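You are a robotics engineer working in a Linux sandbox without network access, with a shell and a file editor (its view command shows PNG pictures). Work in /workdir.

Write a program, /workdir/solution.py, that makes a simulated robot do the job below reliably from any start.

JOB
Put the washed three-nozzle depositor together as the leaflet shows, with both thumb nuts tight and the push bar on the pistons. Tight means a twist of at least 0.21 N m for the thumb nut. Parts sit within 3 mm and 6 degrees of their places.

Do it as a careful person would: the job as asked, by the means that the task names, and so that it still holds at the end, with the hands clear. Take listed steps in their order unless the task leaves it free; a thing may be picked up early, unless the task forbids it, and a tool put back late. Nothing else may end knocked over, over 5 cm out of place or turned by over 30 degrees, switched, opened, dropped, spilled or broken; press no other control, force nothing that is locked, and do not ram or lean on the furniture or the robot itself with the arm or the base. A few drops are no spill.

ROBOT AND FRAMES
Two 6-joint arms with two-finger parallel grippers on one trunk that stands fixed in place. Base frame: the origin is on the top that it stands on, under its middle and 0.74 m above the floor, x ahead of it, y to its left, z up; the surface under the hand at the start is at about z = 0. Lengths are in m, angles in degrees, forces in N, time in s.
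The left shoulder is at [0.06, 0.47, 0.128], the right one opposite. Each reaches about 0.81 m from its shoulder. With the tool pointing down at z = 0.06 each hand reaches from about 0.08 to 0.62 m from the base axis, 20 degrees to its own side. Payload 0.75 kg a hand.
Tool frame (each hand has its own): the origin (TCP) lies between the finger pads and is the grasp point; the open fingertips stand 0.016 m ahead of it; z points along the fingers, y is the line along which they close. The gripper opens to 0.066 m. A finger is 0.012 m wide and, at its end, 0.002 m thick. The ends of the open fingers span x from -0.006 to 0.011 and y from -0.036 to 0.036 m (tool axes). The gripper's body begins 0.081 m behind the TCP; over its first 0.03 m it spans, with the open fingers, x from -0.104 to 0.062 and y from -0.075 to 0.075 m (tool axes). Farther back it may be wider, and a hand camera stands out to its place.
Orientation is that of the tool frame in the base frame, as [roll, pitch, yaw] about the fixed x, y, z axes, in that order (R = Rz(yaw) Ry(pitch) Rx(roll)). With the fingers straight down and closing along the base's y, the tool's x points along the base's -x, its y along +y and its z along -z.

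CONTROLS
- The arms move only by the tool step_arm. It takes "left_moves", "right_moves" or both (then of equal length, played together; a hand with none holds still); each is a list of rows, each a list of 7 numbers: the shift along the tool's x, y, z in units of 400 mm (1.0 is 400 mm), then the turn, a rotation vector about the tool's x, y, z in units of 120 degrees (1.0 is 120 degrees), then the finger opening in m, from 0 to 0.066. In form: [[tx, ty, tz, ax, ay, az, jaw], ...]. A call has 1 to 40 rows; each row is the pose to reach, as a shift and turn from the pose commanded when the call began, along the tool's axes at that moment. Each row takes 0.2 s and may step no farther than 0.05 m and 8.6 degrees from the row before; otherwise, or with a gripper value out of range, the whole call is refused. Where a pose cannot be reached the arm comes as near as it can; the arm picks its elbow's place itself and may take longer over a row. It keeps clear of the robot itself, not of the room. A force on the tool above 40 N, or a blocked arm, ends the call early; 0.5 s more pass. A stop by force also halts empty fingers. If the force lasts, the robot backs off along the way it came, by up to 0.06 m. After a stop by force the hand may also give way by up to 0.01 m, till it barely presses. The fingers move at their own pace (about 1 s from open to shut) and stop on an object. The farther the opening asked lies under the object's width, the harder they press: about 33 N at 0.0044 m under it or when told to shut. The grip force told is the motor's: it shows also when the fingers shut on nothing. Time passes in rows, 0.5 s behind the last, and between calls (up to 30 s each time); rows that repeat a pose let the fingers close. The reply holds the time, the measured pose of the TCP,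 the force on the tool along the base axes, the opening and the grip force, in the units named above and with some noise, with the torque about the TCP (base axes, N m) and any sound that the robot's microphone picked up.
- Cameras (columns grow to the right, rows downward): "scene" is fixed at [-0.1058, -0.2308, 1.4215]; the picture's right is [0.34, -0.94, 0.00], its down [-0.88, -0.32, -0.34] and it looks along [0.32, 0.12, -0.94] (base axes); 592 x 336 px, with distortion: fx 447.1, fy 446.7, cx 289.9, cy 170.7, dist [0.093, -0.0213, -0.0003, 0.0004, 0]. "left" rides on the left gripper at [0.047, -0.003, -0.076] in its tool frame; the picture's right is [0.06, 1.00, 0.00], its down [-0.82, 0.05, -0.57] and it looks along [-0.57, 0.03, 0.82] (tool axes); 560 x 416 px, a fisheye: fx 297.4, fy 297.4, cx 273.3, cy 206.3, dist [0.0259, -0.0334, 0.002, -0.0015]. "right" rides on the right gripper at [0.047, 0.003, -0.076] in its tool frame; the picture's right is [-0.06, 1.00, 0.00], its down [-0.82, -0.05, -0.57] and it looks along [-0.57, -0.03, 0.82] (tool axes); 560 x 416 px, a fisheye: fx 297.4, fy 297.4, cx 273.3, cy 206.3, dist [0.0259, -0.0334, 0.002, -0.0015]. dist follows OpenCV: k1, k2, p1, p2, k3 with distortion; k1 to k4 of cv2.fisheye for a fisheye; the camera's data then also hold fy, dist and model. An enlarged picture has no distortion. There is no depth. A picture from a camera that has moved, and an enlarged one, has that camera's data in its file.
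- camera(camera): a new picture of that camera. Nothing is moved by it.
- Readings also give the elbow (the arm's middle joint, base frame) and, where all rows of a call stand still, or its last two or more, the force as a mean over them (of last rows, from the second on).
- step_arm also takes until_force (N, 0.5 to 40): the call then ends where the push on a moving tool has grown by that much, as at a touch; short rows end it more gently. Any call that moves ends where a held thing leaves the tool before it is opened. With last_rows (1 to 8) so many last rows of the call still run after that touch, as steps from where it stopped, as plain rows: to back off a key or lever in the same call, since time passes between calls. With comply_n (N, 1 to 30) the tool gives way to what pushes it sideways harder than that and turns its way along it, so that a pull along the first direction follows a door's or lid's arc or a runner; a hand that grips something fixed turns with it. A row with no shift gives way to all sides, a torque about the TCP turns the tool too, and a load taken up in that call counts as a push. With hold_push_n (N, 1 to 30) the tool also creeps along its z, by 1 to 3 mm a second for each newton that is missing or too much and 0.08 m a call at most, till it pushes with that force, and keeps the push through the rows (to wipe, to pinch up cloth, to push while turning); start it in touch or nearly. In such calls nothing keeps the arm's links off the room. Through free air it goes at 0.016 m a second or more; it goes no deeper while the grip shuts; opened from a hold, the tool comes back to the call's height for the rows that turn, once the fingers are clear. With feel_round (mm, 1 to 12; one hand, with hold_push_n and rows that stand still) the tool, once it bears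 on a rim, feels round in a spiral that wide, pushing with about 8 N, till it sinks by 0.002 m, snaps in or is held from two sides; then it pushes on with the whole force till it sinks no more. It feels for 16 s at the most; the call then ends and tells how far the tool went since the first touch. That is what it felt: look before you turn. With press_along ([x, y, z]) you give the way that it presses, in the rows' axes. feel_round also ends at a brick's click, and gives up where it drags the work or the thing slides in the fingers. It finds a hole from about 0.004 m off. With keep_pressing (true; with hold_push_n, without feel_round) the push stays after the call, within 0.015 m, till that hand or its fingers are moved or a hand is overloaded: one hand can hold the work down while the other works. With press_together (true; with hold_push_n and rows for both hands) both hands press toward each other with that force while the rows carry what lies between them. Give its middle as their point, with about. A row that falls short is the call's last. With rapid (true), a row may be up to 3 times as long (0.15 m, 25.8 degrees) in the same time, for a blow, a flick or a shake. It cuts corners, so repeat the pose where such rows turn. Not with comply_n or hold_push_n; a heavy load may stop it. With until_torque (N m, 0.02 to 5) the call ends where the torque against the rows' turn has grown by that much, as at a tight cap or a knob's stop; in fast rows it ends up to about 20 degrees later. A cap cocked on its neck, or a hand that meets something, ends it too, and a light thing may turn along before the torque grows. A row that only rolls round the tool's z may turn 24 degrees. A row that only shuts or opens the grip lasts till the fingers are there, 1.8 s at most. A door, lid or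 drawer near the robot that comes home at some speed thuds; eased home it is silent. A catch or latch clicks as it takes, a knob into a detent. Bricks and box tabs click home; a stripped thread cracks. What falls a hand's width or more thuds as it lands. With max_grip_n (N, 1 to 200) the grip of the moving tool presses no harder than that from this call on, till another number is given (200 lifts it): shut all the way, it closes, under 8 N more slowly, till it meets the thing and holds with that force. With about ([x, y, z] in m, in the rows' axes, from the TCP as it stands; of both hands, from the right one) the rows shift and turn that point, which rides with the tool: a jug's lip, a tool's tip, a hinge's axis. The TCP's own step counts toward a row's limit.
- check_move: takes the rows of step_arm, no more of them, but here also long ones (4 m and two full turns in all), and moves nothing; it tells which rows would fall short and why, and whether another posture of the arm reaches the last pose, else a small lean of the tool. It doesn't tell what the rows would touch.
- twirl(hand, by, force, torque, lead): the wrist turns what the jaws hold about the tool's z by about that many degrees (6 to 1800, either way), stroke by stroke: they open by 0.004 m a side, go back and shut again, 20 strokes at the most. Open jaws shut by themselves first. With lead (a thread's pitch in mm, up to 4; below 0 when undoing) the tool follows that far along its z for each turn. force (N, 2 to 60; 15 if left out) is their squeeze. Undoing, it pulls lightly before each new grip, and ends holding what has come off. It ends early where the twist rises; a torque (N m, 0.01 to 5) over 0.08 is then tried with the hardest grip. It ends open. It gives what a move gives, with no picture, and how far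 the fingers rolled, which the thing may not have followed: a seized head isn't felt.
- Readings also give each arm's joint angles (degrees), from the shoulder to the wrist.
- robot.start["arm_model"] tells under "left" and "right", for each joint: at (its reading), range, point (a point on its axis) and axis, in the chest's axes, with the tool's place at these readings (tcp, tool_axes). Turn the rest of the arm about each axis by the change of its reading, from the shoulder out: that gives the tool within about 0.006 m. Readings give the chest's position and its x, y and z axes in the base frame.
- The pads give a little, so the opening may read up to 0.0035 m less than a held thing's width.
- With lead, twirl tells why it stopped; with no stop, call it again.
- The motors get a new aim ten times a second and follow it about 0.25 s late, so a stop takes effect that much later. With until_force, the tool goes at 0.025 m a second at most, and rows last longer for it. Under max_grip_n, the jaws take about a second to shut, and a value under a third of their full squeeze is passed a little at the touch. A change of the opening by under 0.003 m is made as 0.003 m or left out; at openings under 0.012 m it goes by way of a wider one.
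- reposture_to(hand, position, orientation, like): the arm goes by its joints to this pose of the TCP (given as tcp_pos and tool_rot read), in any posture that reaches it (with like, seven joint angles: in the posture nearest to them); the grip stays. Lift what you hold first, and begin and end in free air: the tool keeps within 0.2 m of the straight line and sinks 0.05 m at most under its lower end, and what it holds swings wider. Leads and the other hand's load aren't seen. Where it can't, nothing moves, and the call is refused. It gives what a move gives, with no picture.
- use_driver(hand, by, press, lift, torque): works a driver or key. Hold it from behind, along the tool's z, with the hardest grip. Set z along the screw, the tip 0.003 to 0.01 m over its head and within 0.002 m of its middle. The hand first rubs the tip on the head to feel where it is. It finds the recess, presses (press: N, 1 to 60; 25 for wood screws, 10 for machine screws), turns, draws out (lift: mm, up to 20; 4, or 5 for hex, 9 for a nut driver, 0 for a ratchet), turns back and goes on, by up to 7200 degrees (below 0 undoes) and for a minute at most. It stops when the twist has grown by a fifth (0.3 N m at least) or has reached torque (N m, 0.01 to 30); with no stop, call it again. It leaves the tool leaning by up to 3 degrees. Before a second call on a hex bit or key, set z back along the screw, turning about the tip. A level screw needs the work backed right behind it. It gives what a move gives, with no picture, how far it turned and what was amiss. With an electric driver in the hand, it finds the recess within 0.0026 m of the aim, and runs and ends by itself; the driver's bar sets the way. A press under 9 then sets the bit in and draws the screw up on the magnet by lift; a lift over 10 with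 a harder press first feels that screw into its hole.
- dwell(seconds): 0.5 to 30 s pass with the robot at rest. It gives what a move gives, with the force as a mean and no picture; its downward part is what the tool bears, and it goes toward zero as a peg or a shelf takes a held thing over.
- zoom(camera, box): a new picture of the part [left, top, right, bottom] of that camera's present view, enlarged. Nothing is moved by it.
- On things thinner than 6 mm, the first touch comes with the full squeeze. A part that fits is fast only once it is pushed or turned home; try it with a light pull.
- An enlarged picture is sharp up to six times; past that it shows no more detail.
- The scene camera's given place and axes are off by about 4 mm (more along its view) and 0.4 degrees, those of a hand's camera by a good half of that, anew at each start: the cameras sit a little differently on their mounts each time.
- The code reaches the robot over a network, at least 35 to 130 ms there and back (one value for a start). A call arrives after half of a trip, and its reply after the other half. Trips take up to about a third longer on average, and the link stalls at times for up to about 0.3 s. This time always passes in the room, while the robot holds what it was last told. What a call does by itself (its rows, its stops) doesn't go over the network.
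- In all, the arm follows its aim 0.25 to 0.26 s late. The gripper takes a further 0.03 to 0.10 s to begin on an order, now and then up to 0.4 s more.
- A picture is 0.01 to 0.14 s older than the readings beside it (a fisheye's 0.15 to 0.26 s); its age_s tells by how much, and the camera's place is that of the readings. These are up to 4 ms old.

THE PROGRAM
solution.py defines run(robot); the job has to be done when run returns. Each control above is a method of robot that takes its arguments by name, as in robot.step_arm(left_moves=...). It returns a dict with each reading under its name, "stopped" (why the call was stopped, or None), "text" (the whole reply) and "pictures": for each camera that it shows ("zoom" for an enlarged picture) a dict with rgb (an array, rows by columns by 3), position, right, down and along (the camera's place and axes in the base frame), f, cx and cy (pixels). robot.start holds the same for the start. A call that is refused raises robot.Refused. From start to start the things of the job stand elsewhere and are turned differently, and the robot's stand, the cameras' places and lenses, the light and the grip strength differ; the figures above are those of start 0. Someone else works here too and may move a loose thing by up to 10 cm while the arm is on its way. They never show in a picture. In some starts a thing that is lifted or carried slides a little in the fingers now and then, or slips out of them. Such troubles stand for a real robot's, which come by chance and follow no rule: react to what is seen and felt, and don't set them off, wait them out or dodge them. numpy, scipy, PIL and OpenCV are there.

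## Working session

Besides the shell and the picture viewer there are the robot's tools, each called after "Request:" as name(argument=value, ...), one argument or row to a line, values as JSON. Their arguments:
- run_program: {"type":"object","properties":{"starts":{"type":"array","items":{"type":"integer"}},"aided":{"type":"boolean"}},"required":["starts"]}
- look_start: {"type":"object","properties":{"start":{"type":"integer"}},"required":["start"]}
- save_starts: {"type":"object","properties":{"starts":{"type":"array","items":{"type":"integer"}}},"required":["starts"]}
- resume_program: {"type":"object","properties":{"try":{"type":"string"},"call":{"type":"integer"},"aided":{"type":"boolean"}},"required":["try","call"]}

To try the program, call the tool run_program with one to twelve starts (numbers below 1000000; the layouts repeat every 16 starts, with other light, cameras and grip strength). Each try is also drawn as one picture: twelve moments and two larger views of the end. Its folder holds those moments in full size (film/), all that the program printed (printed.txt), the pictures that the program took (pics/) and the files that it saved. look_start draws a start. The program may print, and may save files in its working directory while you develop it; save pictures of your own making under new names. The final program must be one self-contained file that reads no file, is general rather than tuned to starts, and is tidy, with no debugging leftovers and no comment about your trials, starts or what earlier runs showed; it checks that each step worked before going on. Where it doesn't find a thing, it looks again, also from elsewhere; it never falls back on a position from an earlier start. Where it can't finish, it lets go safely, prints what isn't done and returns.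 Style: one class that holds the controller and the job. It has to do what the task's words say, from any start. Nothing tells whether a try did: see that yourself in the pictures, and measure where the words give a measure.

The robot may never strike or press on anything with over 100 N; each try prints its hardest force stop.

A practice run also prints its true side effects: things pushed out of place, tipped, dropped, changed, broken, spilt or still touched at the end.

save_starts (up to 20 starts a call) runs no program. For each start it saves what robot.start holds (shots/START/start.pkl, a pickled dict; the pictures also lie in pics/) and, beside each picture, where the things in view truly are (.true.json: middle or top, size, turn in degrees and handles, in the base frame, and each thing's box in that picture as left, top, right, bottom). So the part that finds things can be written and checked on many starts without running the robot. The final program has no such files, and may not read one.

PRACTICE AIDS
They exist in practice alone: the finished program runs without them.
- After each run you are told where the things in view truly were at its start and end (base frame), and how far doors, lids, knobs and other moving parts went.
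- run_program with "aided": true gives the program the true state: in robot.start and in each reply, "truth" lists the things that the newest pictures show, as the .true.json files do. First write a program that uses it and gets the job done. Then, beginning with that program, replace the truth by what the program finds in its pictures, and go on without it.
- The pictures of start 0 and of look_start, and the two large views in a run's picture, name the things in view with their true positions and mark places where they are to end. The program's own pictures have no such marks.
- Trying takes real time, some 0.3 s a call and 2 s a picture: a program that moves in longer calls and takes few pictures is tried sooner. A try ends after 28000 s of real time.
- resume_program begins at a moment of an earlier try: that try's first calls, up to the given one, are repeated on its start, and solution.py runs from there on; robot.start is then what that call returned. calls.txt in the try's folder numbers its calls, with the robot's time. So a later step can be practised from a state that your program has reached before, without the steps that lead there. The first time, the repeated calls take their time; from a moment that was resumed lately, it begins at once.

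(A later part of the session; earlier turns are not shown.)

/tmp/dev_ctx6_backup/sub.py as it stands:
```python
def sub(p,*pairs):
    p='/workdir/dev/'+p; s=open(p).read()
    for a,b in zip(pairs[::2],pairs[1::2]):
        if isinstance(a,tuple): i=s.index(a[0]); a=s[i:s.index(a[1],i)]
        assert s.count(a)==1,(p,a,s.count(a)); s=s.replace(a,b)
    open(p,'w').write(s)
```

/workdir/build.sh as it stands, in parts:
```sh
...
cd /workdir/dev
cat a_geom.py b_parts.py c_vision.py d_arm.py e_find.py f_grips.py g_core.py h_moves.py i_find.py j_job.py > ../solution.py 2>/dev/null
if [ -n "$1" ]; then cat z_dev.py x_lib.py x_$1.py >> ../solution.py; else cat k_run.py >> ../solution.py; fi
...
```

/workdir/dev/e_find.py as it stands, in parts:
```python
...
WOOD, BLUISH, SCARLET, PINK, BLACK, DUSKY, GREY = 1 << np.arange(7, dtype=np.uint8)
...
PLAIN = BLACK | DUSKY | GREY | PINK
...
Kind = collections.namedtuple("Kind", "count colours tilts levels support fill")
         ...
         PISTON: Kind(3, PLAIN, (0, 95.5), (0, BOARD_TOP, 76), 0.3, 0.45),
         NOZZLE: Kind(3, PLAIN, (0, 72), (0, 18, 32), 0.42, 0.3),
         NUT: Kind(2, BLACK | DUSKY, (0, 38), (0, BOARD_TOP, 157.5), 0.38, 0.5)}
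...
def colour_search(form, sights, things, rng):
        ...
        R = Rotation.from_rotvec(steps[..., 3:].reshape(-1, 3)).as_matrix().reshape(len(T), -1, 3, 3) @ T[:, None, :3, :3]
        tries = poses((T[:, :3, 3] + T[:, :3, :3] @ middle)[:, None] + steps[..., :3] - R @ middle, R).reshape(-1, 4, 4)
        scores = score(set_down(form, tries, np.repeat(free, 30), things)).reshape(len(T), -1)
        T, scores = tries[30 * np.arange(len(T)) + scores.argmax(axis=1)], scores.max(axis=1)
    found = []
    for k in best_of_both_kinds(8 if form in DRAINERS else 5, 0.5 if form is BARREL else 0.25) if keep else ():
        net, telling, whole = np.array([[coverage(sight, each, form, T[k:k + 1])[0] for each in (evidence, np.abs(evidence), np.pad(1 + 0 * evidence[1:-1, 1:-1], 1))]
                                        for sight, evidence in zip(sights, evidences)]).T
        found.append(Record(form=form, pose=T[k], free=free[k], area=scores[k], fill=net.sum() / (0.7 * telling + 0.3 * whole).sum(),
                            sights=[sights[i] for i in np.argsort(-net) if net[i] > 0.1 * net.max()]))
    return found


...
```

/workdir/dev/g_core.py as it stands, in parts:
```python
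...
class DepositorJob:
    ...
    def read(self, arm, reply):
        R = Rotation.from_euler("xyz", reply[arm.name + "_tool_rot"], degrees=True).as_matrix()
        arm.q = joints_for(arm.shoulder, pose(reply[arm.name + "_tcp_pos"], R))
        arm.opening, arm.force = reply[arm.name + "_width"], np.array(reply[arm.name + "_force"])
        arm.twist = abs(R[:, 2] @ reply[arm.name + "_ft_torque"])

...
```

```bash
cd /workdir; cat dev/g_core.py
```

```text
# ---------------------------------------------------------------- the controller and the job

MODEL_ERROR = spread_of(0.2, 0.1)
DRIFT = spread_of(1.2, 0.25)
LANDMARKS = LEFT_DRAINER.name, RIGHT_DRAINER.name, FRAME.name
SEEN, WELL_SEEN = 0.36, 0.52
EMPTY = 3 * MM
RELAY = 1.5
OVERLOOK = 0.3
SPOTS = [(0.34, 0.13), (0.48, 0.15), (0.48, 0.38), (0.34, 0.32), (0.2, 0.38), (0.18, 0.13),
         (0.34, -0.13), (0.48, -0.15), (0.48, -0.38), (0.34, -0.32), (0.2, -0.38), (0.18, -0.13)]

# What goes on the frame, in order: the part, its places along the deck, its height there, and how far above that it enters.
LEAFLET_STEPS = [(NOZZLE, SEATS, 32, 30), (BARREL, SEATS, DECK, 14), (PLATE, (0,), 142, 29), (NUT, STUDS, 150, 21),
                 (PISTON, SEATS, 76, 74), (BAR, (0,), 190, 19)]


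class DepositorJob:
    """One Kalman filter holds the errors of the arms and cameras and the poses of all things.

    A thing's pose is kept in its parent's axes: the world's, a tool's or the frame's.
    """

    def __init__(self, robot):
        self.robot = robot
        self.rng = np.random.default_rng(0)
        self.covariance = np.zeros((0, 0))
        self.nodes, self.things = [], []
        self.left, self.right = self.arms = [self.new_arm(name, robot.start) for name in ("left", "right")]
        self.at_rest = True
        self.frame, self.trouble, self.tried, self.mishaps, self.looks = None, None, None, [], []
        self.seats = [Record(form=form, pose=pose(np.array([x, 0, z]) * MM), entry=entry * MM, on_frame=True, thing=None, tries=0)
                      for form, places, z, entry in LEAFLET_STEPS for x in places]

    # ------------------------------------------------------------ what is where

    def new_slot(self, covariance):
        start = len(self.covariance)
        self.covariance = np.pad(self.covariance, (0, len(covariance)))
        self.covariance[start:, start:] = covariance
        return slice(start, len(self.covariance))

    def new_node(self, form, T, covariance, parent=None):
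        self.nodes.append(Record(slot=self.new_slot(covariance), form=form, pose=T, parent=parent))
        return self.nodes[-1]

    def new_arm(self, name, start):
        """Its errors are the joints' offsets, their sag under load, and a drift of the tool that is left over."""
        offsets, sag = np.array([1.3, 1.5, 1.5, 3, 2.5, 2.5]) * DEG, np.array([0, 0.1, 0.15, 0.5, 0.5, 0]) * DEG
        picture = start["pictures"][name]
        arm = Record(name=name, slot=self.new_slot(np.diag(np.r_[offsets ** 2, sag ** 2, np.diag(DRIFT)])), errors=np.zeros(18),
                     shoulder=np.add(start["chest position"], start["arm_model"][name]["point"][1]),
                     lag=np.zeros(6), jaw=WIDE_OPEN * MM, held=None, parked=False, lens=picture)
        self.read(arm, start)
        arm.q_seen = arm.aim = arm.q
        arm.mount = inverse(linkage(arm.shoulder, arm.q).tool) @ camera_pose(picture)
        arm.camera = self.new_node(None, arm.mount, spread_of(2.5, 0.3), arm)
        arm.hand = self.new_node(hand_shape(WIDE_OPEN), np.eye(4), np.zeros((6, 6)), arm)
        return arm

    def new_thing(self, form, T, covariance):
        self.things.append(self.new_node(form, T, covariance))
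        return self.things[-1]

    def assume(self, thing, T, covariance, parent=None):
        """Forget what was known of a thing and take it to be at T in its parent's axes."""
        thing.pose, thing.parent = T, parent
        self.covariance[thing.slot], self.covariance[:, thing.slot] = 0, 0
        self.covariance[thing.slot, thing.slot] = covariance

    def loosen(self, thing, slack):
        self.covariance[thing.slot, thing.slot] += slack

    def forget(self, thing):
        self.things.remove(thing)
        self.nodes.remove(thing)

    def true_joints(self, arm, q):
        return q + arm.errors[:6] + arm.errors[6:12] * gravity_torques(arm.shoulder, linkage(arm.shoulder, q))

    def joints(self, arm, T):
        """What the joints read when the tool is truly at T."""
        q = joints_for(arm.shoulder, poses(T[..., :3, 3] - arm.errors[12:15], turn(-arm.errors[15:]) @ T[..., :3, :3]))
        beyond = q[..., 2:3] < KINK + 1e-6
        return np.where(beyond, q, 2 * q - self.true_joints(arm, q))

    def located(self, node):
        """The world pose of a tool or a thing, and how it steps with the filter's state."""
        rates = np.zeros((6, len(self.covariance)))
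        if hasattr(node, "shoulder"):
            links = linkage(node.shoulder, self.true_joints(node, node.q))
            pivots = np.array([node.shoulder, node.shoulder, links.elbow] + [links.wrist] * 3)
            jacobian = np.vstack([np.cross(links.axes, links.tool[:3, 3] - pivots).T, links.axes.T])
            rates[:, node.slot] = np.hstack([jacobian, jacobian * gravity_torques(node.shoulder, links), np.eye(6)])
            return nudged(links.tool, node.errors[12:]), rates
        outer, rates = (np.eye(4), rates) if node.parent is None else self.located(node.parent)
        T = outer @ node.pose
        rates = carried(outer[:3, 3], T[:3, 3]) @ rates
        rates[:, node.slot] += np.kron(np.eye(2), outer[:3, :3])
        return T, rates

    def where(self, node):
        return self.located(node)[0]

    def seen_from(self, arm, thing):
        """The camera's pose, the thing's pose, and how the second steps against the first with the state."""
        (camera, camera_rates), (T, rates) = self.located(arm.camera), self.located(thing)
        return camera, T, rates - carried(camera[:3, 3], T[:3, 3]) @ camera_rates

    def absorb(self, arm, thing, found):
        """Update the filter with a fit of the thing in a picture from this arm."""
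        in_camera = inverse(self.where(arm.camera)) @ found.seen_at
        damping = np.linalg.inv(np.eye(6) + found.information @ MODEL_ERROR)
        information, pull = damping @ found.information, damping @ found.pull
        total = np.zeros(len(self.covariance))
        for _ in range(3):
            camera, T, rates = self.seen_from(arm, thing)
            reach = self.covariance @ rates.T
            gain = reach @ np.linalg.inv(np.eye(6) + information @ rates @ reach)
            change = gain @ (pull + information @ (step_between(T, camera @ in_camera) + rates @ total)) - total
            total += change
            for each in self.arms:
                each.errors += change[each.slot]
            for node in self.nodes:
                node.pose = nudged(node.pose, change[node.slot])
        self.covariance -= gain @ information @ reach.T
        self.covariance = (self.covariance + self.covariance.T) / 2

    # ------------------------------------------------------------ looking

    def view(self, arm, points, margin=0.08):
        """An enlarged picture that holds the points, taken once the arm is still."""
        if not self.at_rest:
            self.rest()
        local = apply(inverse(self.where(arm.camera)), points)
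        slopes = local[:, :2] / np.maximum(local[:, 2:], 0.02)
        low, high = np.maximum(slopes.min(axis=0), (-1.3, -1.6)), np.minimum(slopes.max(axis=0), (1.3, 0.8))
        box = zoom_box(arm.lens, (low + high) / 2, np.clip((high - low).max() / 2 + margin, max(0.22, 0.06 / local[:, 2].mean()), 1.1))
        picture = self.robot.zoom(camera=arm.name, box=box)["pictures"]["zoom"]
        view = view_of(picture)
        view.arm, view.q, view.opening = arm, joints_for(arm.shoulder, camera_pose(picture) @ inverse(arm.mount)), arm.opening
        self.recall(view)
        return view

    def recall(self, view):
        """Take the arm to be as it was for the view. The farther it has come, the less is known of its drift."""
        arm = view.arm
        kept = np.exp(-(np.linalg.norm((view.q - arm.q_seen) * (1, 1, 1, 0.5, 0.5, 0.3)) / 0.6) ** 2 - 0.002)
        drift = slice(arm.slot.stop - 6, arm.slot.stop)
        self.covariance[drift] *= kept
        self.covariance[:, drift] *= kept
        self.covariance[drift, drift] += (1 - kept ** 2) * DRIFT
        arm.errors[12:] *= kept
        arm.q = arm.q_seen = view.q
        arm.hand.form = hand_shape(round(view.opening / MM))

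    def bodies(self, arm, but=None):
        return [(self.where(node), node.form.solids) for node in self.things + [arm.hand] if node is not but]

    def measure(self, view, arm, thing, slacks=(0,)):
        """Fit a thing in the view, letting it have shifted by each slack in turn till it fits well.

        Gives how well it fits, or None if too little of it is in sight.
        """
        camera, T, rates = self.seen_from(arm, thing)
        best, sights = None, [Record(view=view, camera=camera, bodies=self.bodies(arm, thing))]
        for slack in slacks:
            loosened = self.covariance.copy()
            loosened[thing.slot, thing.slot] += slack
            found = fit(sights, T, rates @ loosened @ rates.T + MODEL_ERROR, thing.form, self.rng)
            if found and (best is None or found.support > best[0].support + 0.06):
                best = found, loosened
            if best and best[0].support > WELL_SEEN:
                break
        if best and best[0].support > SEEN:
            self.covariance = best[1]
            self.absorb(arm, thing, best[0])
        return best and best[0].support

    def slacks(self, thing):
        """How a thing may have shifted unseen: a little, or a good deal."""
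        if thing.parent in self.arms:
            to_origin = carried(thing.grip.pinch, thing.pose[:3, 3])
            slack = to_origin @ spread_of((1, 0.2, 1), (0.4, 1.5, 0.4)) @ to_origin.T
            return 0.25 * slack, 4 * slack, 25 * slack, 100 * slack
        if thing.parent:
            slack = spread_of((0.1, 0.1, 0.3), 0.7 if thing.form is PISTON else 0.1)
        elif thing.form.name in LANDMARKS:
            slack = spread_of((1, 1, 0), (0, 0, 0.5))
        elif angle(thing.pose[:3, 2], Z) < 3 * DEG:
            slack = spread_of((1, 1, 0.3), (0.1, 0.1, 0.5))
        else:
            slack = spread_of((1, 1, 0.5), 1.2)
        return 0.25 * slack, 4 * slack, 36 * slack

    def look(self, arm, things, points=None):
        """Take a picture of the things and fit them in turn; tells for each whether it was seen."""
        if points is None:
            points = np.vstack([apply(self.where(thing), thing.form.corners) for thing in things])
        view = self.view(arm, points)
        for landmark in self.things:
            if landmark.form.name in LANDMARKS and landmark not in things and landmark.parent is None:
                self.measure(view, arm, landmark, (0.04 * self.slacks(landmark)[0],))
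        for nut in [thing for thing in things if thing.form is NUT and thing.parent is None]:
            self.find_tilt(view, arm, nut)
        return [(self.measure(view, arm, thing, self.slacks(thing)) or 0) > SEEN for thing in things]

    # ------------------------------------------------------------ moving

    def read(self, arm, reply):
        R = Rotation.from_euler("xyz", reply[arm.name + "_tool_rot"], degrees=True).as_matrix()
        arm.q = joints_for(arm.shoulder, pose(reply[arm.name + "_tcp_pos"], R))
        arm.opening, arm.force = reply[arm.name + "_width"], np.array(reply[arm.name + "_force"])
        arm.twist = abs(R[:, 2] @ reply[arm.name + "_ft_torque"])

    def take(self, reply):
        for arm in self.arms:
            self.read(arm, reply)
        self.at_rest = False
        return reply["stopped"] or ("out of reach" if "out of reach" in reply["text"] else None)

    def rest(self, seconds=0.5):
        self.take(self.robot.dwell(seconds=seconds))
        self.at_rest = True

    def send(self, arm, moves, **options):
        """Command poses given in the axes of the last command; gives why the arm stopped, if it did."""
        rows = [[*map(float, T[:3, 3] / 0.4), *map(float, turn_vector(T[:3, :3]) / (120 * DEG)), arm.jaw] for T in moves]
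        stopped = self.take(self.robot.step_arm(**{arm.name + "_moves": rows}, **options))
        arm.aim = joints_for(arm.shoulder, linkage(arm.shoulder, arm.aim).tool @ moves[-1])
        if stopped:
            arm.aim, arm.lag = arm.q, np.zeros(6)
        if arm.held and arm.grasp - arm.opening > 4 * MM:
            arm.grasp = arm.opening
            raise Setback(f"the {arm.held.form.name} slipped in the hand")
        return stopped

    def play(self, arm, path, afresh=True, **options):
        """Send the joints through the path, each led by its friction.

        Unless it starts afresh, what the command now lies beyond the arm is kept, as a push or a correction.
        """
        aims, lead, before = [arm.aim if afresh else arm.q + arm.lag], arm.lag, arm.q
        for q in path:
            moves = np.abs(q - before) > NO_MOVE
            lead = np.where(moves, np.sign(q - before) * friction_lag(arm.shoulder, q), lead)
            before = np.where(moves, q, before)
            aims += rows_between(arm.shoulder, aims[-1], before + lead)
        for first in range(0, len(aims) - 1, 40):
            tools = linkage(arm.shoulder, np.array(aims[first:first + 41])).tool
            stopped = self.send(arm, inverse(tools[0]) @ tools[1:], **options)
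            if stopped:
                return stopped
        arm.lag = lead
        return None

    def line(self, arm, goal, step=0.008, **options):
        """Move the tool straight to its true goal."""
        start = self.where(arm)
        way = step_between(start, goal)
        count = int(max(np.linalg.norm(way[:3]) / step, np.linalg.norm(way[3:]) / (3 * DEG))) + 1
        path = self.joints(arm, np.array([nudged(start, way * k / count) for k in range(count + 1)]))
        return self.play(arm, (path[1:] + arm.q - path[0]).clip(LOWEST - 4 * DEG, HIGHEST + 4 * DEG), **options)

    def settle(self, arm, goal, point, tolerance, tries=4):
        """Bring a point of the tool to where the goal has it, within a tolerance along each world axis."""
        for _ in range(tries):
            if (np.abs(apply(goal, point) - apply(self.where(arm), point)) < tolerance).all():
                return True
            self.line(arm, goal, afresh=False)
        return False

    def grip(self, arm, opening, force=200):
        arm.jaw = float(opening)
        self.send(arm, [np.eye(4)], max_grip_n=force)

    def clearance(self, arm, q, balls, extra=0.0, ignore=()):
        """For postures q: the gap to the table and to each thing, in units of the gap that should be kept."""
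        centres, sizes = body_balls(arm.shoulder, self.true_joints(arm, q), balls)
        radius, wanted = sizes[:, 0], sizes[:, 1] + extra
        within = radius + 2.5 * wanted
        distances = [centres[..., 2], gaps(centres, np.eye(4), MAST, within), np.where(radius < 0.03, gaps(centres, np.eye(4), BASES, within), 1)]
        distances += [(WORK_HIGH - centres[..., :2]).min(axis=-1)]
        distances += [gaps(centres, self.where(thing), thing.form, within) for thing in self.things
                      if thing.parent is not arm and thing not in ignore]
        return np.stack([((distance - radius) / wanted).min(axis=-1) for distance in distances], axis=-1)

    def raised(self, arm, q, level):
        """The posture with the tool lifted to that level, drawn in where the arm is too short for it."""
        T = linkage(arm.shoulder, q).tool
        if T[2, 3] >= level:
            return q
        T[2, 3] = level
        wrist = T[:3, 3] - T[:3, 2] * WRIST_TO_TOOL - arm.shoulder
        room = np.sqrt(max(0.597 ** 2 - wrist[2] ** 2, 0.01))
        T[:2, 3] -= wrist[:2] * max(0, 1 - room / np.linalg.norm(wrist[:2]))
        return joints_for(arm.shoulder, T).clip(LOWEST, HIGHEST)

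    def travel(self, arm, goal):
        """Go to a posture over the top of whatever is in the way, with the other arm parked."""
        for other in self.arms:
            if other is not arm:
                self.park(other)
        self.pass_over(arm, goal)
        arm.parked = False

    def park(self, arm):
        if not arm.parked:
            self.pass_over(arm, self.joints(arm, pose((0.25, 0.96 * arm.shoulder[1], 0.3), DOWN)))
            arm.parked = True

    def bulk(self, arm):
        """The balls of a hand and of what it holds."""
        balls = hand_balls(round(max(arm.opening, arm.jaw) / MM))
        if not arm.held:
            return balls
        load = balls_of(arm.held.form)
        return np.vstack([balls, np.column_stack([apply(arm.held.pose, load[:, :3]), load[:, 3:]])])

    def pass_over(self, arm, goal):
        best = None
        for level in (0, 0.1, 0.15, 0.2, 0.25, 0.3, 0.35, 0.4):
            corners = [arm.q, self.raised(arm, arm.q, level), self.raised(arm, goal, level), goal]
            way = np.vstack([np.linspace(a, b, 2 + int(np.abs(b - a).max() / DEG)) for a, b in zip(corners, corners[1:])])
            points = linkage(arm.shoulder, way).tool[:, :3, 3]
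            from_ends = np.linalg.norm(points - points[[0, -1], None], axis=2)
            room = self.clearance(arm, way, self.bulk(arm), np.minimum(0.25 * from_ends.min(axis=0), 0.02)[:, None]).min(axis=1)
            lack = (np.minimum((room[[0, -1], None].clip(max=1) + from_ends / 0.04).min(axis=0) - 0.1, 1) - room).max()
            if best is None or lack + level < best[0]:
                best = lack + level, corners
            if lack <= 0:
                break
        corners = best[1]
        path = [q for a, b in zip(corners, corners[1:]) if np.abs(b - a).max() > 0 for q in eased(a, b, arm.shoulder)]
        stopped = self.play(arm, path) if path else None
        if stopped:
            raise Setback(f"the {arm.name} arm was stopped on its way: {stopped}")
        arm.aim = arm.q + arm.lag
```

```bash
cd /workdir; cat dev/h_moves.py; cat /tmp/t.py /tmp/t2.py; cat dev/off.py
```

```text
    # ------------------------------------------------------------ choosing how to move a part

    def place(self, seat):
        return self.where(self.frame) @ seat.pose if seat.on_frame else seat.pose

    def holds(self, form, T, rise, ignore=(), extra=0.0):
        """For each arm and grip: the cost of holding a part at T, lifting it by rise and backing off, and the tool's pose."""
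        grips = GRIPS[form.name]
        tools = T @ spins_of(form)[:, None] @ np.array([grip.tool for grip in grips])
        back = -tools[..., :3, 2] * np.array([grip.back for grip in grips])[:, None]
        stages = np.stack([poses(tools[..., :3, 3] + shift, tools[..., :3, :3]) for shift in (0, back / 2, back, Z * rise / 2, Z * rise)])
        costs = []
        for arm in self.arms:
            q = self.joints(arm, stages)
            cost = np.maximum(strain(q[0]), 0.5 * strain(q).max(axis=0))
            cost[(np.abs(q - q[0]).max(axis=(0, -1)) > 0.8) | (tools[..., 2, 2] > 0.1)] = np.inf
            checked = np.zeros(cost.shape, bool)
            while (due := ~checked & np.isfinite(cost) & (cost <= np.sort(cost, axis=0)[:3].max(axis=0))
                   & ~np.take_along_axis(checked, cost.argmin(axis=0)[None], axis=0)).any():
                room = self.clearance(arm, q[:, due], hand_balls(grips[0].opening / MM), extra, ignore).min(axis=0)
                cost[due] += np.where(room.min(axis=-1) < 0.3, np.inf, 0.4 * ((2.5 - room).clip(0) ** 2).sum(axis=-1))
                checked |= due
            costs.append(cost)
        return np.min(costs, axis=1) + self.bad_luck(grips, T), tools[np.argmin(costs, axis=1), np.arange(len(grips))]

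    def bad_luck(self, grips, T):
        """A cost for the grips with which something has gone wrong near that place."""
        failed = [grip for grip, place in self.mishaps if grip and np.linalg.norm((place - T[:3, 3])[:2]) < 0.04]
        return 0.6 * np.array([failed.count(grip) for grip in grips])

    def stances(self, thing):
        """The poses that a thing may be said to have: some parts are the same either way up."""
        T, form = self.where(thing), thing.form
        flipped = T @ pose(Z * form.height, turn(X * np.pi))
        if not form.round:
            return [T if T[2, 2] > 0 else flipped]
        return [axial_pose(each[:3, 3], each[:3, 2]) for each in ([T, flipped] if form is BARREL else [T])]

    def room_for(self, thing, T):
        """The least gap between the other things and this one, were it at each of the poses T."""
        points = balls_of(thing.form)[:, :3] @ np.swapaxes(T[..., :3, :3], -1, -2) + T[..., None, :3, 3]
        others = [(self.where(other), other.form) for other in self.things if thing not in (other, other.parent)]
        return np.min([gaps(points, *other, 0.06).min(axis=-1) for other in others + [(np.eye(4), MAST), (np.eye(4), BASES)]], axis=0)

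    def rests(self, thing, tilts):
        """Free places on the table for a thing: some between the arms, and one near each."""
        spots = np.array(box(np.arange(0.1, 0.5, 0.025), np.arange(-0.45, 0.41, 0.025), (0,)))
        ways = rests_of(thing.form, tilts)
        candidates = poses(spots[:, None] + ways[:, :3, 3], ways[:, :3, :3])
        room = self.room_for(thing, candidates)
        free = room > 0.025
        crowding = 2 * (0.06 - room.max(axis=1)).clip(0)
        reach = np.array([np.linalg.norm((spots - arm.shoulder)[:, :2], axis=1) for arm in self.arms])
        chosen = []
        for rank, count in ((reach.max(axis=0), 5), (abs(reach[0] - 0.36), 1), (abs(reach[1] - 0.36), 1)):
            for _ in range(count):
                taken = (np.linalg.norm(spots[:, None] - spots[chosen], axis=2) < 0.045).any(axis=1)
                chosen.append(np.where(free.any(axis=1) & ~taken, rank + crowding, np.inf).argmin())
        return [Record(pose=T, entry=0.0, on_frame=False, cost=1 - T[2, 2]) for T in candidates[chosen][free[chosen]]]

    def route(self, thing, seat, by_table):
        """The cheapest way to take a thing to its seat, or first to a rest from where it can better be taken there."""
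        form, stances = thing.form, self.stances(thing)
        grips = GRIPS[form.name]
        own = np.array([grip.cost for grip in grips])
        picks = [self.holds(form, stance, 0.04) for stance in stances]
        picking = np.min([cost for cost, _ in picks], axis=0) + own

        def leg(to, cost, tools, later):
            a, k = np.unravel_index((picking + cost).argmin(), cost.shape)
            s = np.argmin([costs[a, k] for costs, _ in picks])
            return Record(cost=(picking + cost)[a, k] + later, thing=thing, arm=self.arms[a], grip=grips[k],
                          stance=stances[s], tool=picks[s][1][a, k], seat=to, end=tools[a, k])

        seating, tools = self.holds(form, self.place(seat), seat.entry + 0.02, [thing], 2 * MM)
        if form is NUT:
            elbows = np.array([self.joints(arm, each)[:, 2] for arm, each in zip(self.arms, tools)])
            seating += [12 * grip.tilt ** 2 for grip in grips] + (55 * DEG - elbows).clip(0) / (5 * DEG)
        best = leg(seat, seating, tools, 0)
        if by_table and best.cost > picking.min() + seating.min() + RELAY:
            for rest in self.rests(thing, RESTING_TILTS[form]):
                resting, tools = self.holds(form, rest.pose, 0.04, [thing])
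                later = min((resting + own + seating).min(), 30 + 10 * angle(rest.pose[:3, 2], Z))
                best = min(best, leg(rest, resting, tools, later + rest.cost + RELAY), key=lambda way: way.cost)
        return best

    # ------------------------------------------------------------ picking and placing

    @staticmethod
    def following(form, old, new, tool):
        """Where a tool pose goes when the part that it holds goes from old to new, a round part without spinning."""
        R = swing(old[:3, 2], new[:3, 2]) @ old[:3, :3] if form.round else new[:3, :3]
        return pose(new[:3, 3], R) @ inverse(old) @ tool

    def pick(self, plan):
        """Take a thing as planned; False if it lies otherwise than the plan has it."""
        arm, grip, thing = plan.arm, plan.grip, plan.thing
        self.trouble, self.tried = plan.stance[:3, 3], grip
        if thing.parent is None:
            self.assume(thing, plan.stance, self.covariance[thing.slot, thing.slot] + self.slacks(thing)[1])
        before = self.where(thing)
        for back in (grip.back + 0.025, grip.back):
            q = self.joints(arm, plan.tool @ pose(-Z * back))
            if np.isfinite(strain(q)):
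                break
        arm.jaw = grip.opening
        self.travel(arm, q)
        if not self.look(arm, [thing])[0]:
            raise Setback(f"the {thing.form.name} is no longer where it was")
        goal = self.following(thing.form, before, self.where(thing), plan.tool)
        if np.linalg.norm(apply(goal, grip.pinch) - apply(plan.tool, grip.pinch)) > 0.012 or angle(goal[:3, 2], plan.tool[:3, 2]) > 9 * DEG:
            return False
        self.line(arm, goal @ pose(-Z * (grip.back - 0.004)))
        self.settle(arm, goal @ pose(-Z * (grip.back - 0.004)), grip.pinch, 2.5 * MM)
        if not self.line(arm, goal @ pose(-Z * 0.004)):
            self.settle(arm, goal, grip.pinch, 1.0 * MM)
            self.grip(arm, 0)
        if arm.jaw > 0 or abs(arm.opening - grip.width + 2 * MM) > 4 * MM:
            self.grip(arm, grip.opening)
            self.line(arm, goal @ pose(-Z * grip.back))
            raise Setback(f"the fingers missed the {thing.form.name}")
        arm.held, arm.grasp, thing.grip, thing.stance = thing, arm.opening, grip, plan.stance
        in_hand = squeezed(thing.form, inverse(self.where(arm)) @ self.where(thing), grip)
        self.assume(thing, in_hand, spread_of(0.3, 0.5), arm)
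        self.loosen(thing, 2 * self.slacks(thing)[1])
        return True

    def tool_over(self, plan, height):
        """The tool pose, close to the planned one, that holds the part at a height over its seat."""
        form, planned = plan.thing.form, plan.end @ plan.thing.pose
        target = shifted(self.place(plan.seat), Z * height)
        if not form.round and planned[:3, 0] @ target[:3, 0] < 0:
            target = target @ flat_pose(0, 0, np.pi)
        return self.following(form, planned, target, plan.end)

    def height(self, plan):
        return self.where(plan.thing)[2, 3] - self.place(plan.seat)[2, 3]

    def seat_round(self, thing, margin):
        """The empty seat that a part is in, up to a margin over its entry, if there is one."""
        for seat in self.seats:
            x, y, z = apply(inverse(self.place(seat)), self.where(thing)[:3, 3])
            if seat.form is thing.form and not seat.thing and np.hypot(x, y) < 0.015 and -0.01 < z < seat.entry + margin:
                return seat
        return None

    def look_at_seat(self, arm, seat, things=()):
        """Look at a seat, fit the frame by itself or by its plate, and tell whether these things near it are seen."""
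        self.trouble = self.place(seat)[:3, 3]
        points = [apply(self.where(thing), thing.form.corners) for thing in things]
        points.append(self.place(seat)[:3, 3] + box((-0.04, 0.04), (-0.04, 0.04), (seat.entry,)))
        marks = [self.frame] + [each.thing for each in self.seats if each.form is PLATE and each.thing] if seat.on_frame else []
        seen = self.look(arm, [*marks, *things], np.vstack(points))
        if marks and not any(seen[:len(marks)]):
            raise Setback("the frame doesn't show where it was")
        return all(seen[len(marks):])

    def line_up(self, plan):
        """Bring the held part just over its entry, by looking at both."""
        arm, thing, entry = plan.arm, plan.thing, plan.seat.entry
        for height in (entry + 0.007, entry + 0.004):
            if not self.look_at_seat(arm, plan.seat, [thing]) or angle(self.tool_over(plan, 0)[:3, 2], plan.end[:3, 2]) > 25 * DEG:
                raise Setback(f"the {thing.form.name} isn't held as it was taken")
            self.settle(arm, self.tool_over(plan, height), thing.pose[:3, 3], np.array([1, 1, 2.5]) * MM)

    def lower(self, plan):
        """Take the held part down till it bears. Below its entry it is steered only if nothing else keeps it upright."""
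        arm, entry, form = plan.arm, plan.seat.entry, plan.thing.form
        stalls, sliding, height = 0, np.inf, self.height(plan)
        while stalls < (1 if height < 2 * MM and form is not BAR else 3) and height > -3 * MM:
            step = np.clip(0.3 * min(height, abs(height - entry)), 3.5 * MM, 10 * MM)
            steered = height > entry or form in (PISTON, BAR)
            goal = self.tool_over(plan, height - step) if steered else shifted(self.where(arm), -Z * step)
            if self.line(arm, goal, afresh=False):
                break
            stalls, height = (stalls + 1) * (height - self.height(plan) < 0.8 * MM), self.height(plan)
            sliding = min(sliding, arm.force[2])
            if stalls and arm.force[2] > max(sliding, 4) + 8:
                break

    def feel(self, arm):
        """Feel round with the held part for the hole under it."""
        here = self.where(arm)
        above, below = linkage(arm.shoulder, self.joints(arm, np.stack([here, shifted(here, -0.03 * Z)]))).tool
        down = unit(below[:3, 3] - above[:3, 3]) @ linkage(arm.shoulder, arm.aim).tool[:3, :3]
        self.send(arm, [np.eye(4)] * 3, hold_push_n=8, feel_round=3, press_along=[*map(float, down)])
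        arm.aim = arm.q

    def let_go(self, arm):
        """Open the hand and back it off from what it held."""
        thing, arm.held = arm.held, None
        self.assume(thing, self.where(thing), spread_of(2, 2))
        self.grip(arm, thing.grip.opening)
        self.line(arm, self.where(arm) @ pose(-Z * thing.grip.back))

    def lift(self, arm):
        """Raise the held part clear of what it stood on or in."""
        seat = self.seat_round(arm.held, 0)
        sunk = self.place(seat)[2, 3] + seat.entry - self.where(arm.held)[2, 3] if seat else 0
        self.line(arm, shifted(self.where(arm), Z * max(0.04, sunk + 0.02)))

    def carry_over(self, plan):
        """Take the held part to just over its seat, first looking from above the frame whether that is still there."""
        arm, seat = plan.arm, plan.seat
        self.lift(arm)
        goal, balls = self.tool_over(plan, seat.entry + 0.02), self.bulk(arm)
        top = max(apply(self.where(thing), thing.form.corners)[:, 2].max() for thing in self.things if self.frame in (thing, thing.parent))
        rise = top + 0.01 - (apply(goal, balls[:, :3])[:, 2] - balls[:, 3]).min()
        if seat.on_frame and rise > 0.01:
            self.travel(arm, self.raised(arm, self.joints(arm, goal), goal[2, 3] + rise))
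            self.look_at_seat(arm, seat)
        self.travel(arm, self.joints(arm, self.tool_over(plan, seat.entry + 0.02)))
        self.trouble = self.place(seat)[:3, 3]

    def bring(self, plan):
        """Carry the held part to its seat, work it in and let go of it."""
        arm, seat, thing = plan.arm, plan.seat, plan.thing
        away = np.linalg.norm((self.where(thing) - self.place(seat))[:2, 3])
        inside = seat.on_frame and away < 0.008 and self.height(plan) < 0.55 * seat.entry
        if inside:
            self.line(arm, self.tool_over(plan, self.height(plan) + 2 * MM))
            self.lower(plan)
        else:
            self.carry_over(plan)
        for _ in range(0 if inside else 5):
            self.line_up(plan)
            self.lower(plan)
            if seat.on_frame and self.height(plan) > 0.55 * seat.entry:
                self.feel(arm)
            if not seat.on_frame or self.height(plan) < 0.55 * seat.entry:
                inside = True
                break
            self.line(arm, shifted(self.where(arm), Z * (seat.entry + 0.015 - self.height(plan))))
            self.loosen(self.frame, self.slacks(self.frame)[1])
        if not inside:
            raise Setback(f"the {thing.form.name} won't go into its place")
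        self.let_go(arm)

    def check_seat(self, seat, thing, arm=None):
        """Look whether a part sits well in its seat, and note it there if so. One that shows from no side is forgotten."""
        form, seat.thing = thing.form, None
        home = shifted(seat.pose, Z * THREAD * (form is NUT))
        slack = spread_of((3, 3, 1.5) if form is BAR else (0.5, 0.5, 1.5), 1.5 if form in (PISTON, BAR) else 0.7)
        for widening, arm in zip((1, 1, 9), (arm, None, None)):
            self.assume(thing, home, widening * slack, self.frame)
            self.loosen(self.frame, self.slacks(self.frame)[0])
            arm = arm or self.stand_over(self.place(seat)[:3, 3])
            if arm and self.look_at_seat(arm, seat, [thing]):
                break
        else:
            self.forget(thing)
            raise Setback(f"the {form.name} doesn't show in its place")
        top = apply(inverse(home) @ thing.pose, Z * form.height) - Z * form.height
        if max(np.linalg.norm(top[:2]), top[2]) < min(2 + 0.5 * seat.tries, 4.5) * MM and angle(thing.pose[:3, 2], Z) < 4 * DEG:
            seat.thing = thing
            if form not in (PISTON, BAR):
                self.assume(thing, home, spread_of((0.4, 0.4, 0.1), (0.1, 0.1, 0.3)), self.frame)
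        return seat.thing is thing
exec(open('/workdir/dev/off.py').read())
for ns,rad in (([154,158,162],.15),([n for n in shots('030_start9') if 150<n<201],1)):
  for seed in (0,1):
    s=job_from('030_start9','sb147'); V=views_of(s,'030_start9',ns); s.rng=np.random.default_rng(seed)
    for t in list(s.things):
        if t.form in PARTS and t.parent is None and np.linalg.norm(s.where(t)[:2,3]-(.1,.125))<rad: s.forget(t)
    for v in V: s.seen_truth.update({(t['name'],tuple(np.round(t['centre'],2))):t for t in v.truth})
    log=lambda *a: print(*a) if 'nozzle' in a[0] else 0
    s.study(V); print([f.name for f in KINDS if s.missing(f)])
exec(open('/workdir/dev/off.py').read())
ns=[n for n in shots('030_start9') if 150<n<201]
s=job_from('030_start9','sb147'); V=views_of(s,'030_start9',ns)
for t in list(s.things):
    if t.form is NOZZLE and t.parent is None and s.where(t)[0,3]<.15: s.forget(t)
S=[s.sight(v) for v in V]
for e in colour_search(NOZZLE,S,s.scene(),s.rng):
    slack=spread_of(3, 10) if e.free else spread_of((3, 3, 0.5), (0.2, 0.2, 4)); to=carried(apply(e.pose,Z*.022),e.pose[:3,3])
    f=fit(e.sights[:5],e.pose,to@slack@to.T,NOZZLE,np.random.default_rng(1))
    print(np.round(apply(e.pose,Z*.022)*1e3),'tilt %.0f'%(angle(e.pose[:3,2],Z)/DEG),e.free,'area %.0f fill %.2f'%(e.area,e.fill),len(e.sights),f and '%.2f'%f.support)
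T=true_pose([t for t in V[0].truth if 'nozzle' in t['name'] and t['centre'][0]<.1][0])
print([(g.view.n,int(coverage(g,np.pad(1+0*g.colours.astype('f'),1),NOZZLE,T[None])[0]),int(coverage(g,evidence_in(g,NOZZLE),NOZZLE,T[None])[0])) for g in S])
sheet([colour_im(g) for g in S],5,300)
# exec this: the built solution as a library, with helpers for saved runs
import os,pickle,glob,sys,json
os.chdir('/tmp'); exec(open('/workdir/solution.py').read())
BYNAME={f.name:f for f in SHAPES.values()}
def run_dir(r): return glob.glob(f'/workdir/runs/{r}*')[0]
def recs(r):
    f=open(run_dir(r)+'/rec.pkl','rb'); out=[]
    try:
        while 1: out.append(pickle.load(f))
    except EOFError: return out
def shot(r,n):
    d=pickle.load(open(f'{run_dir(r)}/v/{n:04d}.pkl','rb')); d['rgb']=cv2.imdecode(d['jpg'],1)[...,::-1].copy()
    d['items']=[(T,BYNAME.get(n) or hand_shape(round(d['opening']/MM))) for T,n in d['items']]; d['view']=view_of(d); return d
def shots(r): return sorted(int(f[-8:-4]) for f in glob.glob(run_dir(r)+'/v/*.pkl'))
def job_at(d,st=0):
    s=DepositorJob(Record(start=pickle.load(open(f'/workdir/shots/{st}/start.pkl','rb'))))
    for T,f in d['items']:
        if f.name!='hand': s.new_thing(f,T,spread_of(1,1))
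    s.frame=of(s,FRAME)[0]; arm=getattr(s,d['hand']); arm.errors=d['errors']; arm.q=d['q']; arm.camera.pose=d['mount']; return s,arm
def sheet(ims,cols=3,size=420,name='s'):
    ims=[cv2.resize(np.ascontiguousarray(im[...,::-1]),(size,size),interpolation=cv2.INTER_AREA) for im in ims]; ims+=[0*ims[0]]*(-len(ims)%cols)
    cv2.imwrite(f'/workdir/pics/{name}.png',np.vstack([np.hstack(ims[i:i+cols]) for i in range(0,len(ims),cols)]))
def overlay(d,items,color=(0,255,0),im=None,cam=None):
    im=d['rgb'].copy() if im is None else im; cam=d['cam'] if cam is None else cam; bodies=[(T,f.solids) for T,f in items]
    for T,f in items:
        for x,y in project(d['view'],cam,apply(T,f.edges[visible_edges(d['view'],cam,T,f.edges,bodies,pitch=6,most=500),:3]))[0]: cv2.circle(im,(int(x*16),int(y*16)),14,color,-1,cv2.LINE_AA,4)
    return im
def job_from(r,pk):
    s=Dev.__new__(Dev); s.shot=None; s.seen_truth={}; s.say=print; s.take=lambda r:None; s.robot=Record(start=None,truth=None); s.load(f'{run_dir(r)}/{pk}.pkl'); return s
def views_of(s,r,ns):
    out=[]
    for n in ns:
        d=shot(r,n); v=d['view']; v.arm=getattr(s,d['hand']); v.q=d['q']; v.opening=d['opening']; v.raw=d['rgb']; v.n=n; v.truth=d['truth']; out.append(v)
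    return out
PAL={WOOD:(220,190,140),BLUISH:(60,120,230),SCARLET:(230,0,0),PINK:(255,150,200),BLACK:(0,0,0),DUSKY:(90,90,90),GREY:(220,220,220)}
def colour_im(g):
    c=np.zeros(g.colours.shape+(3,),np.uint8)
    for k,v in PAL.items(): c[g.colours==k]=v
    c[(g.colours&g.explained>0)&(g.colours!=WOOD)]=(120,200,120)
    return cv2.resize(c,g.view.raw.shape[1::-1],interpolation=cv2.INTER_NEAREST)
```

```bash
cd /workdir; cat > /tmp/e.py <<'EOF'
exec(open('/workdir/dev/sub.py').read())
sub('e_find.py','fill=net.sum() / (0.7 * telling + 0.3 * whole).sum(),','fill=net.sum() / (1 + (0.7 * telling + 0.3 * whole).sum()),',
 'NOZZLE: Kind(3, PLAIN, (0, 72)','NOZZLE: Kind(3, PLAIN & ~BLACK, (0, 72)')
EOF
cat dev/sub.py; python3 /tmp/e.py; ./build.sh survey; time python3 /tmp/t.py 2>&1 | tail -20; python3 /tmp/t2.py | head -12
```

```text
def sub(p,*pairs):
    p='/workdir/dev/'+p; s=open(p).read()
    for a,b in zip(pairs[::2],pairs[1::2]):
        if isinstance(a,tuple): i=s.index(a[0]); a=s[i:s.index(a[1],i)]
        assert s.count(a)==1,(p,a,s.count(a)); s=s.replace(a,b)
    open(p,'w').write(s)
  found nozzle [ 57 105  12] tilt 72 sup 0.62 fill 0.47 | off 1 tilt 72
[]
  found nozzle [ 57 105  12] tilt 72 sup 0.60 fill 0.46 | off 1 tilt 72
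[]
  found nozzle [315 316  40] tilt 0 sup 0.65 fill 0.73 | off 5 tilt 0
['nozzle']
  found nozzle [315 316  40] tilt 0 sup 0.63 fill 0.73 | off 5 tilt 0
['piston', 'nozzle']
[52. 91. 12.] tilt 72 False area 3491 fill 0.28 5 0.29
[56. 89. 12.] tilt 72 False area 3217 fill 0.27 4 0.29
[ 57. 104.  12.] tilt 72 False area 3151 fill 0.32 5 0.59
[ 42. 109.  12.] tilt 72 False area 2855 fill 0.22 5 0.29
[47. 94. 12.] tilt 72 False area 2731 fill 0.24 3 0.31
[ 55. 108.  29.] tilt 144 True area 4166 fill 0.31 4 0.29
[ 50. 108.  28.] tilt 148 True area 4144 fill 0.32 3 0.34
[52. 91. 11.] tilt 65 True area 4038 fill 0.34 5 0.31
[ 51. 105.  33.] tilt 166 True area 3825 fill 0.26 4 0.22
[ 58. 109.  22.] tilt 116 True area 3750 fill 0.32 3 0.40
[(154, 2474, 283), (158, 2726, 311), (162, 2700, 192), (166, 0, 0), (169, 0, 0), (172, 0, 0), (175, 175, 0), (178, 0, 0), (181, 5011, 192), (185, 0, 0), (188, 0, 0), (191, 0, 0), (194, 0, 0), (197, 0, 0), (200, 2484, 124)]
real	0m31.418s
user	0m30.550s
sys	0m0.940s
```

```bash
cd /workdir; cat > /tmp/e.py <<'EOF'
exec(open('/workdir/dev/sub.py').read())
sub('e_find.py','(0, 18, 32), 0.42, 0.3)','(0, 18, 32), 0.42, 0.22)')
EOF
python3 /tmp/e.py; ./build.sh survey; time python3 /tmp/t.py 2>&1 | tail -20; SEED=3 ./det.sh | tail -20; cat dev/z_dev.py dev/x_lib.py dev/x_all.py dev/k_run.py; cat lg.sh
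```

```text
  found nozzle [ 57 105  12] tilt 72 sup 0.62 fill 0.47 | off 1 tilt 72
[]
  found nozzle [ 57 105  12] tilt 72 sup 0.60 fill 0.46 | off 1 tilt 72
[]
  found nozzle [315 316  40] tilt 0 sup 0.65 fill 0.73 | off 5 tilt 0
['nozzle']
  found nozzle [315 316  40] tilt 0 sup 0.63 fill 0.73 | off 5 tilt 0
['piston', 'nozzle']
16 thumb nut BAD e[ 1 -1 -6] tilt 16/43 free sup 0.47 fill 0.90 area 4887 n4 merit 0.61 [243. 195.   6.]
27 barrel drainer BAD e[19 27 -6] tilt 7/0 flat sup 0.71 fill 0.88 area 329909 n1 merit 0.86 [357. 336.  18.]
27 nozzle BAD e[ 152 -650  -28] tilt 72/0 flat sup 0.52 fill 0.91 area 5489 n5 merit 0.40 [ 486. -407.   12.]
27 piston BAD e[-114  417   57] tilt 9/95 free sup 0.39 fill 0.53 area 1839 n2 merit 0.46 [317. 366.  68.]
29 MISSING thumb nut
16 time 16 17 time 18 18 time 18 19 time 18 20 time 15 21 time 15 22 time 16 23 time 16 

# ================================================================ development only
import pickle, os, time, traceback
def one_thread():
    import ctypes
    cv2.setNumThreads(1)
        for n in ('openblas_set_num_threads','openblas_set_num_threads64_','scipy_openblas_set_num_threads64_','scipy_openblas_set_num_threads'):
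            try: getattr(ctypes.CDLL(l),n)(1)
            except Exception: pass
try: one_thread()
except Exception: pass
np.set_printoptions(suppress=True, linewidth=200, precision=2)
SHAPES={'depositor frame':FRAME,'depositor nozzle':NOZZLE,'depositor barrel':BARREL,'depositor piston':PISTON,'clamp plate':PLATE,'push bar':BAR,'thumb nut':NUT,'barrel drainer':LEFT_DRAINER,'piston drainer':RIGHT_DRAINER,'depositor leaflet':LEAFLET}
GRIPID={id(g):(n,k) for n in GRIPS for k,g in enumerate(GRIPS[n])}
def true_pose(t):
    R=turn(Z*t['yaw']*DEG)@turn(X*t['tilt']*DEG); return pose(np.array(t['centre'])-R[:,2]*t['size'][2]/2,R)
LOG=open('log.txt','w'); REC=open('rec.pkl','wb')
def log(*a,**k): print(*a,file=LOG,flush=True)
class Spy:
    def __init__(s,r): s.r=r; s.start=r.start; s.Refused=r.Refused; s.n=0; s.last=r.start; s.truth=r.start.get('truth'); s.clock=0
    def __getattr__(s,name):
        def call(**k):
            s.n+=1; out=getattr(s.r,name)(**k); s.last=out; s.clock=out.get('clock',s.clock)
            if out.get('pictures'): s.picture=list(out['pictures'].values())[0]; s.truth=out.get('truth')
            if out.get('stopped') or 'sound' in out['text'] or 'short' in out['text'] or name=='twirl':
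                log(f'  [{s.n}] {name}:',' | '.join(l for l in out['text'].split('\n') if not l.startswith(('left_','right_','chest','left joints','right joints','clock','truth')))[:600])
            return out
        return call
class Dev(DepositorJob):
    def __init__(s,robot):
        s.shot=None; s.t0=time.time(); s.cpu0=time.process_time(); os.makedirs('v',exist_ok=True)
        if 'scene' in (robot.start.get('pictures') or {}): super().__init__(Spy(robot))
        else: s.robot=Spy(robot)
    def say(s,*a): log(f'[{s.robot.n} t{s.robot.clock:.0f} r{time.time()-s.t0:.0f} c{time.process_time()-s.cpu0:.0f}]',*a,flush=True)
    def flush(s):
        if s.shot is None: return
        n,arm,v,p,items,cam,notes=s.shot; s.shot=None
        im=p['rgb'].copy(); bodies=[(T,f.solids) for T,f in items]
        for T,f in items:
            at=project(v,cam,apply(T,f.edges[visible_edges(v,cam,T,f.edges,bodies,pitch=6,most=500),:3]))[0]
            for x,y in at: cv2.circle(im,(int(x*16),int(y*16)),12,(0,255,0),-1,cv2.LINE_AA,4)
        cv2.imwrite(f'v/{n:04d}.jpg',im[...,::-1],[1,85])
        pickle.dump(dict({k:x for k,x in p.items() if k!='rgb'},n=n,hand=arm,items=[(T,f.name) for T,f in items],cam=cam,truth=s.robot.truth,**s.extra,jpg=cv2.imencode('.jpg',p['rgb'][...,::-1],[1,96])[1]),open(f'v/{n:04d}.pkl','wb'))
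        log(f'  view {n} {arm} f{v.f:.0f}',' '.join(notes),flush=True)
    def note_view(s,arm,text=None):
        n,a,v,p,_,_,notes=s.shot
        s.shot=(n,a,v,p,[(s.where(t),t.form) for t in s.things+[arm.hand]],s.where(arm.camera),notes+([text] if text else []))
        s.extra=dict(q=arm.q,errors=arm.errors.copy(),opening=arm.opening,tool=s.where(arm),mount=arm.camera.pose,held=arm.held and arm.held.form.name)
    def view(s,arm,*a,**k):
        s.flush(); v=super().view(arm,*a,**k); s.shot=(s.robot.n,arm.name,v,s.robot.picture,None,None,[]); s.note_view(arm); return v
    def take(s,reply): s.flush(); return super().take(reply)
    def send(s,arm,moves,**o):
        r=super().send(arm,moves,**o); l=s.robot.last
        pickle.dump(dict(n=s.robot.n,arm=arm.name,aim=arm.aim,q=arm.q,F=arm.force,M=l[arm.name+'_ft_torque'],stopped=r,o=o),REC); REC.flush()
        if 'hold_push_n' in o: log('  ',l['text'].split('clock')[0][:400],[x for x in l['text'].split('\n') if not x.startswith(('left','right','chest','clock','truth'))])
        return r
    def measure(s,view,arm,thing,*a,**k):
        rel=lambda: inverse(s.where(arm.camera))@s.where(thing)
        before=rel(); r=super().measure(view,arm,thing,*a,**k); after=rel()
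        if r is not None and s.shot and s.shot[2] is view:
            rot=angle(before[:3,2],after[:3,2]) if thing.form.round else np.linalg.norm(step_between(before,after)[3:])
            s.note_view(arm,f'{thing.form.name[:8]}:{r:.2f}({np.linalg.norm(after[:3,3]-before[:3,3])*1e3:.1f},{rot/DEG:.1f})')
        return r
    def versus(s,thing):
        T=s.where(thing); c=T[:3,3]+T[:3,2]*thing.form.height/2
        ts=[t for t in s.robot.truth or [] if t['name'] in SHAPES and SHAPES[t['name']].name==thing.form.name]
        if not ts: return ''
        t=min(ts,key=lambda t:np.linalg.norm(c-t['centre'])); return f"{thing.form.name} est {c*1e3} tilt {angle(T[:3,2],Z)/DEG:.1f} yaw {yaw_of(T)/DEG:.1f} true {t['centre']} tilt {t['tilt']} yaw {t['yaw']}"
    def save(s,name='state.pkl'):
        s.flush(); d={k:v for k,v in s.__dict__.items() if k not in('robot','shot','t0','cpu0','extra')}
        P=pickle.Pickler(open(name,'wb')); P.persistent_id=lambda o: 'Record' if o is Record else GRIPID[id(o)] if id(o) in GRIPID else o.name if isinstance(o,Record) and hasattr(o,'edges') and (o.name=='hand' or o in SHAPES.values()) else None; P.dump(d); s.say('saved',name)
    def load(s,name):
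        U=type('U',(pickle.Unpickler,),{'find_class':lambda u,m,n:Record if n in('SimpleNamespace','Record') else pickle.Unpickler.find_class(u,m,n)})(open(name,'rb')); U.persistent_load=lambda n:Record if n=='Record' else GRIPS[n[0]][n[1]] if isinstance(n,tuple) else {f.name:f for f in list(SHAPES.values())+[hand_shape(66)]}[n]; s.__dict__.update(U.load()); s.take(s.robot.start)
    def survey(s,near=None):
        s.say('SURVEY',None if near is None else near*1e3); s.seen_truth={}
        super().survey(near); s.say('surveyed; missing',[f.name for f in KINDS if s.missing(f)])
    def overview(s,arm):
        v=super().overview(arm); s.seen_truth.update({(t['name'],tuple(np.round(t['centre'],2))):t for t in s.robot.truth or []}); return v
    def adopt(s,c):
        super().adopt(c); form=c.form; t=s.things[-1]; T=s.where(t); m=apply(T,Z*form.height/2)
        ts=[x for x in s.seen_truth.values() if SHAPES.get(x['name']) is form]; x=min(ts,key=lambda x:np.linalg.norm(m-x['centre']),default=None)
        log('  found %s %s tilt %.0f sup %.2f fill %.2f'%(form.name,np.round(m*1e3).astype(int),angle(T[:3,2],Z)/DEG,c.fit.support,c.fill),x and '| off %.0f tilt %.0f'%(np.linalg.norm(m-x['centre'])*1e3,x['tilt']))
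    def line(s,arm,goal,*a,**k):
        r=super().line(arm,goal,*a,**k); p=getattr(s,'tracing',None)
        if p: LOG.write('(%.1f %.1f %.1f|%d) '%(*(inverse(s.place(p.seat))@s.where(p.thing))[:3,3]*1e3,arm.force[2]))
        return r
    def lower(s,p):
        s.tracing=p
        try: super().lower(p)
        finally: s.tracing=None
        s.say('lowered %.1f'%(s.height(p)*1e3),'elbow %.0f'%(p.arm.q[2]/DEG))
    def pick(s,p):
        s.say('PICK',p.thing.form.name,p.arm.name,'tilt %.0f'%(p.grip.tilt/DEG),'z %.0f'%(apply(p.grip.tool,p.grip.pinch)[2]*1e3),'cost %.2f'%getattr(p,'cost',0),'from',p.stance[:3,3]*1e3,'%.0f'%(angle(p.stance[:3,2],Z)/DEG),'to',s.place(p.seat)[:3,3]*1e3,'' if p.seat.on_frame else 'TABLE %.0f'%(yaw_of(p.seat.pose)/DEG))
        r=super().pick(p); s.say('picked',r,p.arm.opening); return r
    def check_seat(s,seat,t,arm=None):
        try: return super().check_seat(seat,t,arm)
        finally: s.say('SEAT',seat.thing is t,s.versus(t))
    def recover(s):
        try: super().recover()
        except Exception as e: s.say('SETBACK in recover',repr(e)); raise
    def slide_frame(s,p): super().slide_frame(p); s.say(s.versus(s.frame),'awk',s.awkwardness(s.where(s.frame)[None]))
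    def stroke(s,arm,seat,first,by,force,**o):
        r=super().stroke(arm,seat,first,by,force,**o); s.say('stroke',arm.name,'%.0f of %.0f gap %.1f twist %.2f w %.1f'%((arm.q[5]-first)/DEG,by/DEG,seat.thing.pose[2,3]*1e3-150,arm.twist,arm.opening*1e3),s.versus(seat.thing).split('true')[-1]); return r
    def steady_twist(s,arm): a=arm.twist; r=super().steady_twist(arm); LOG.write('tw %.0f %.2f %.2f; '%(arm.q[5]/DEG,a,r)); return r
    def persist(s,step):
        def logged():
            try: step()
            except Exception as e: s.say('SETBACK',repr(e)); s.save(f'sb{s.robot.n}.pkl'); raise
        r=super().persist(logged); s.stepno=getattr(s,'stepno',0)+1; s.save(f'step{s.stepno}.pkl'); return r
def aim(s,arm,x,y,z=0.3,yaw=0,pitch=0):
    T=pose((x,y,z),turn(Z*yaw*DEG)@turn(-Y*pitch*DEG)@DOWN); s.travel(arm,s.joints(arm,T))
def of(s,form): return [t for t in s.things if t.form.name==form.name]
def run(robot):
    s=Dev(robot)
    try: main(s)
    except Exception: log(traceback.format_exc()); s.flush()
def resume(s,path):
    s.load(path); k=s.stepno; steps=s.steps; s.steps=lambda:steps()[k:]; Dev.steps=lambda s:DepositorJob.steps(s)[k:]; del s.steps; s.assemble()
def main(s): s.assemble()


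def run(robot):
    DepositorJob(robot).assemble()
#!/bin/bash
# lg.sh RUN from to [v]: short log between two call numbers
awk -v a=${2:-0} -v b=${3:-99999} '{ if (match($0,/\[[0-9]+[] ]/)) n=substr($0,RSTART+1,RLENGTH-2)+0; if ($1=="view") n=$2+0; if (n>=a && n<=b) print }' /workdir/runs/$1*/log.txt | ( [ -n "$4" ] && cat || grep -v '^  view' ) | sed 's/true \[/T[/; s/  */ /g; s/ r[0-9]* c[0-9]*\]/]/; s/; the commanded pose is now the measured one//' | grep -v "^ \['" | cut -c1-${W:-260}
real	0m32.283s
user	0m31.430s
sys	0m0.847s
```

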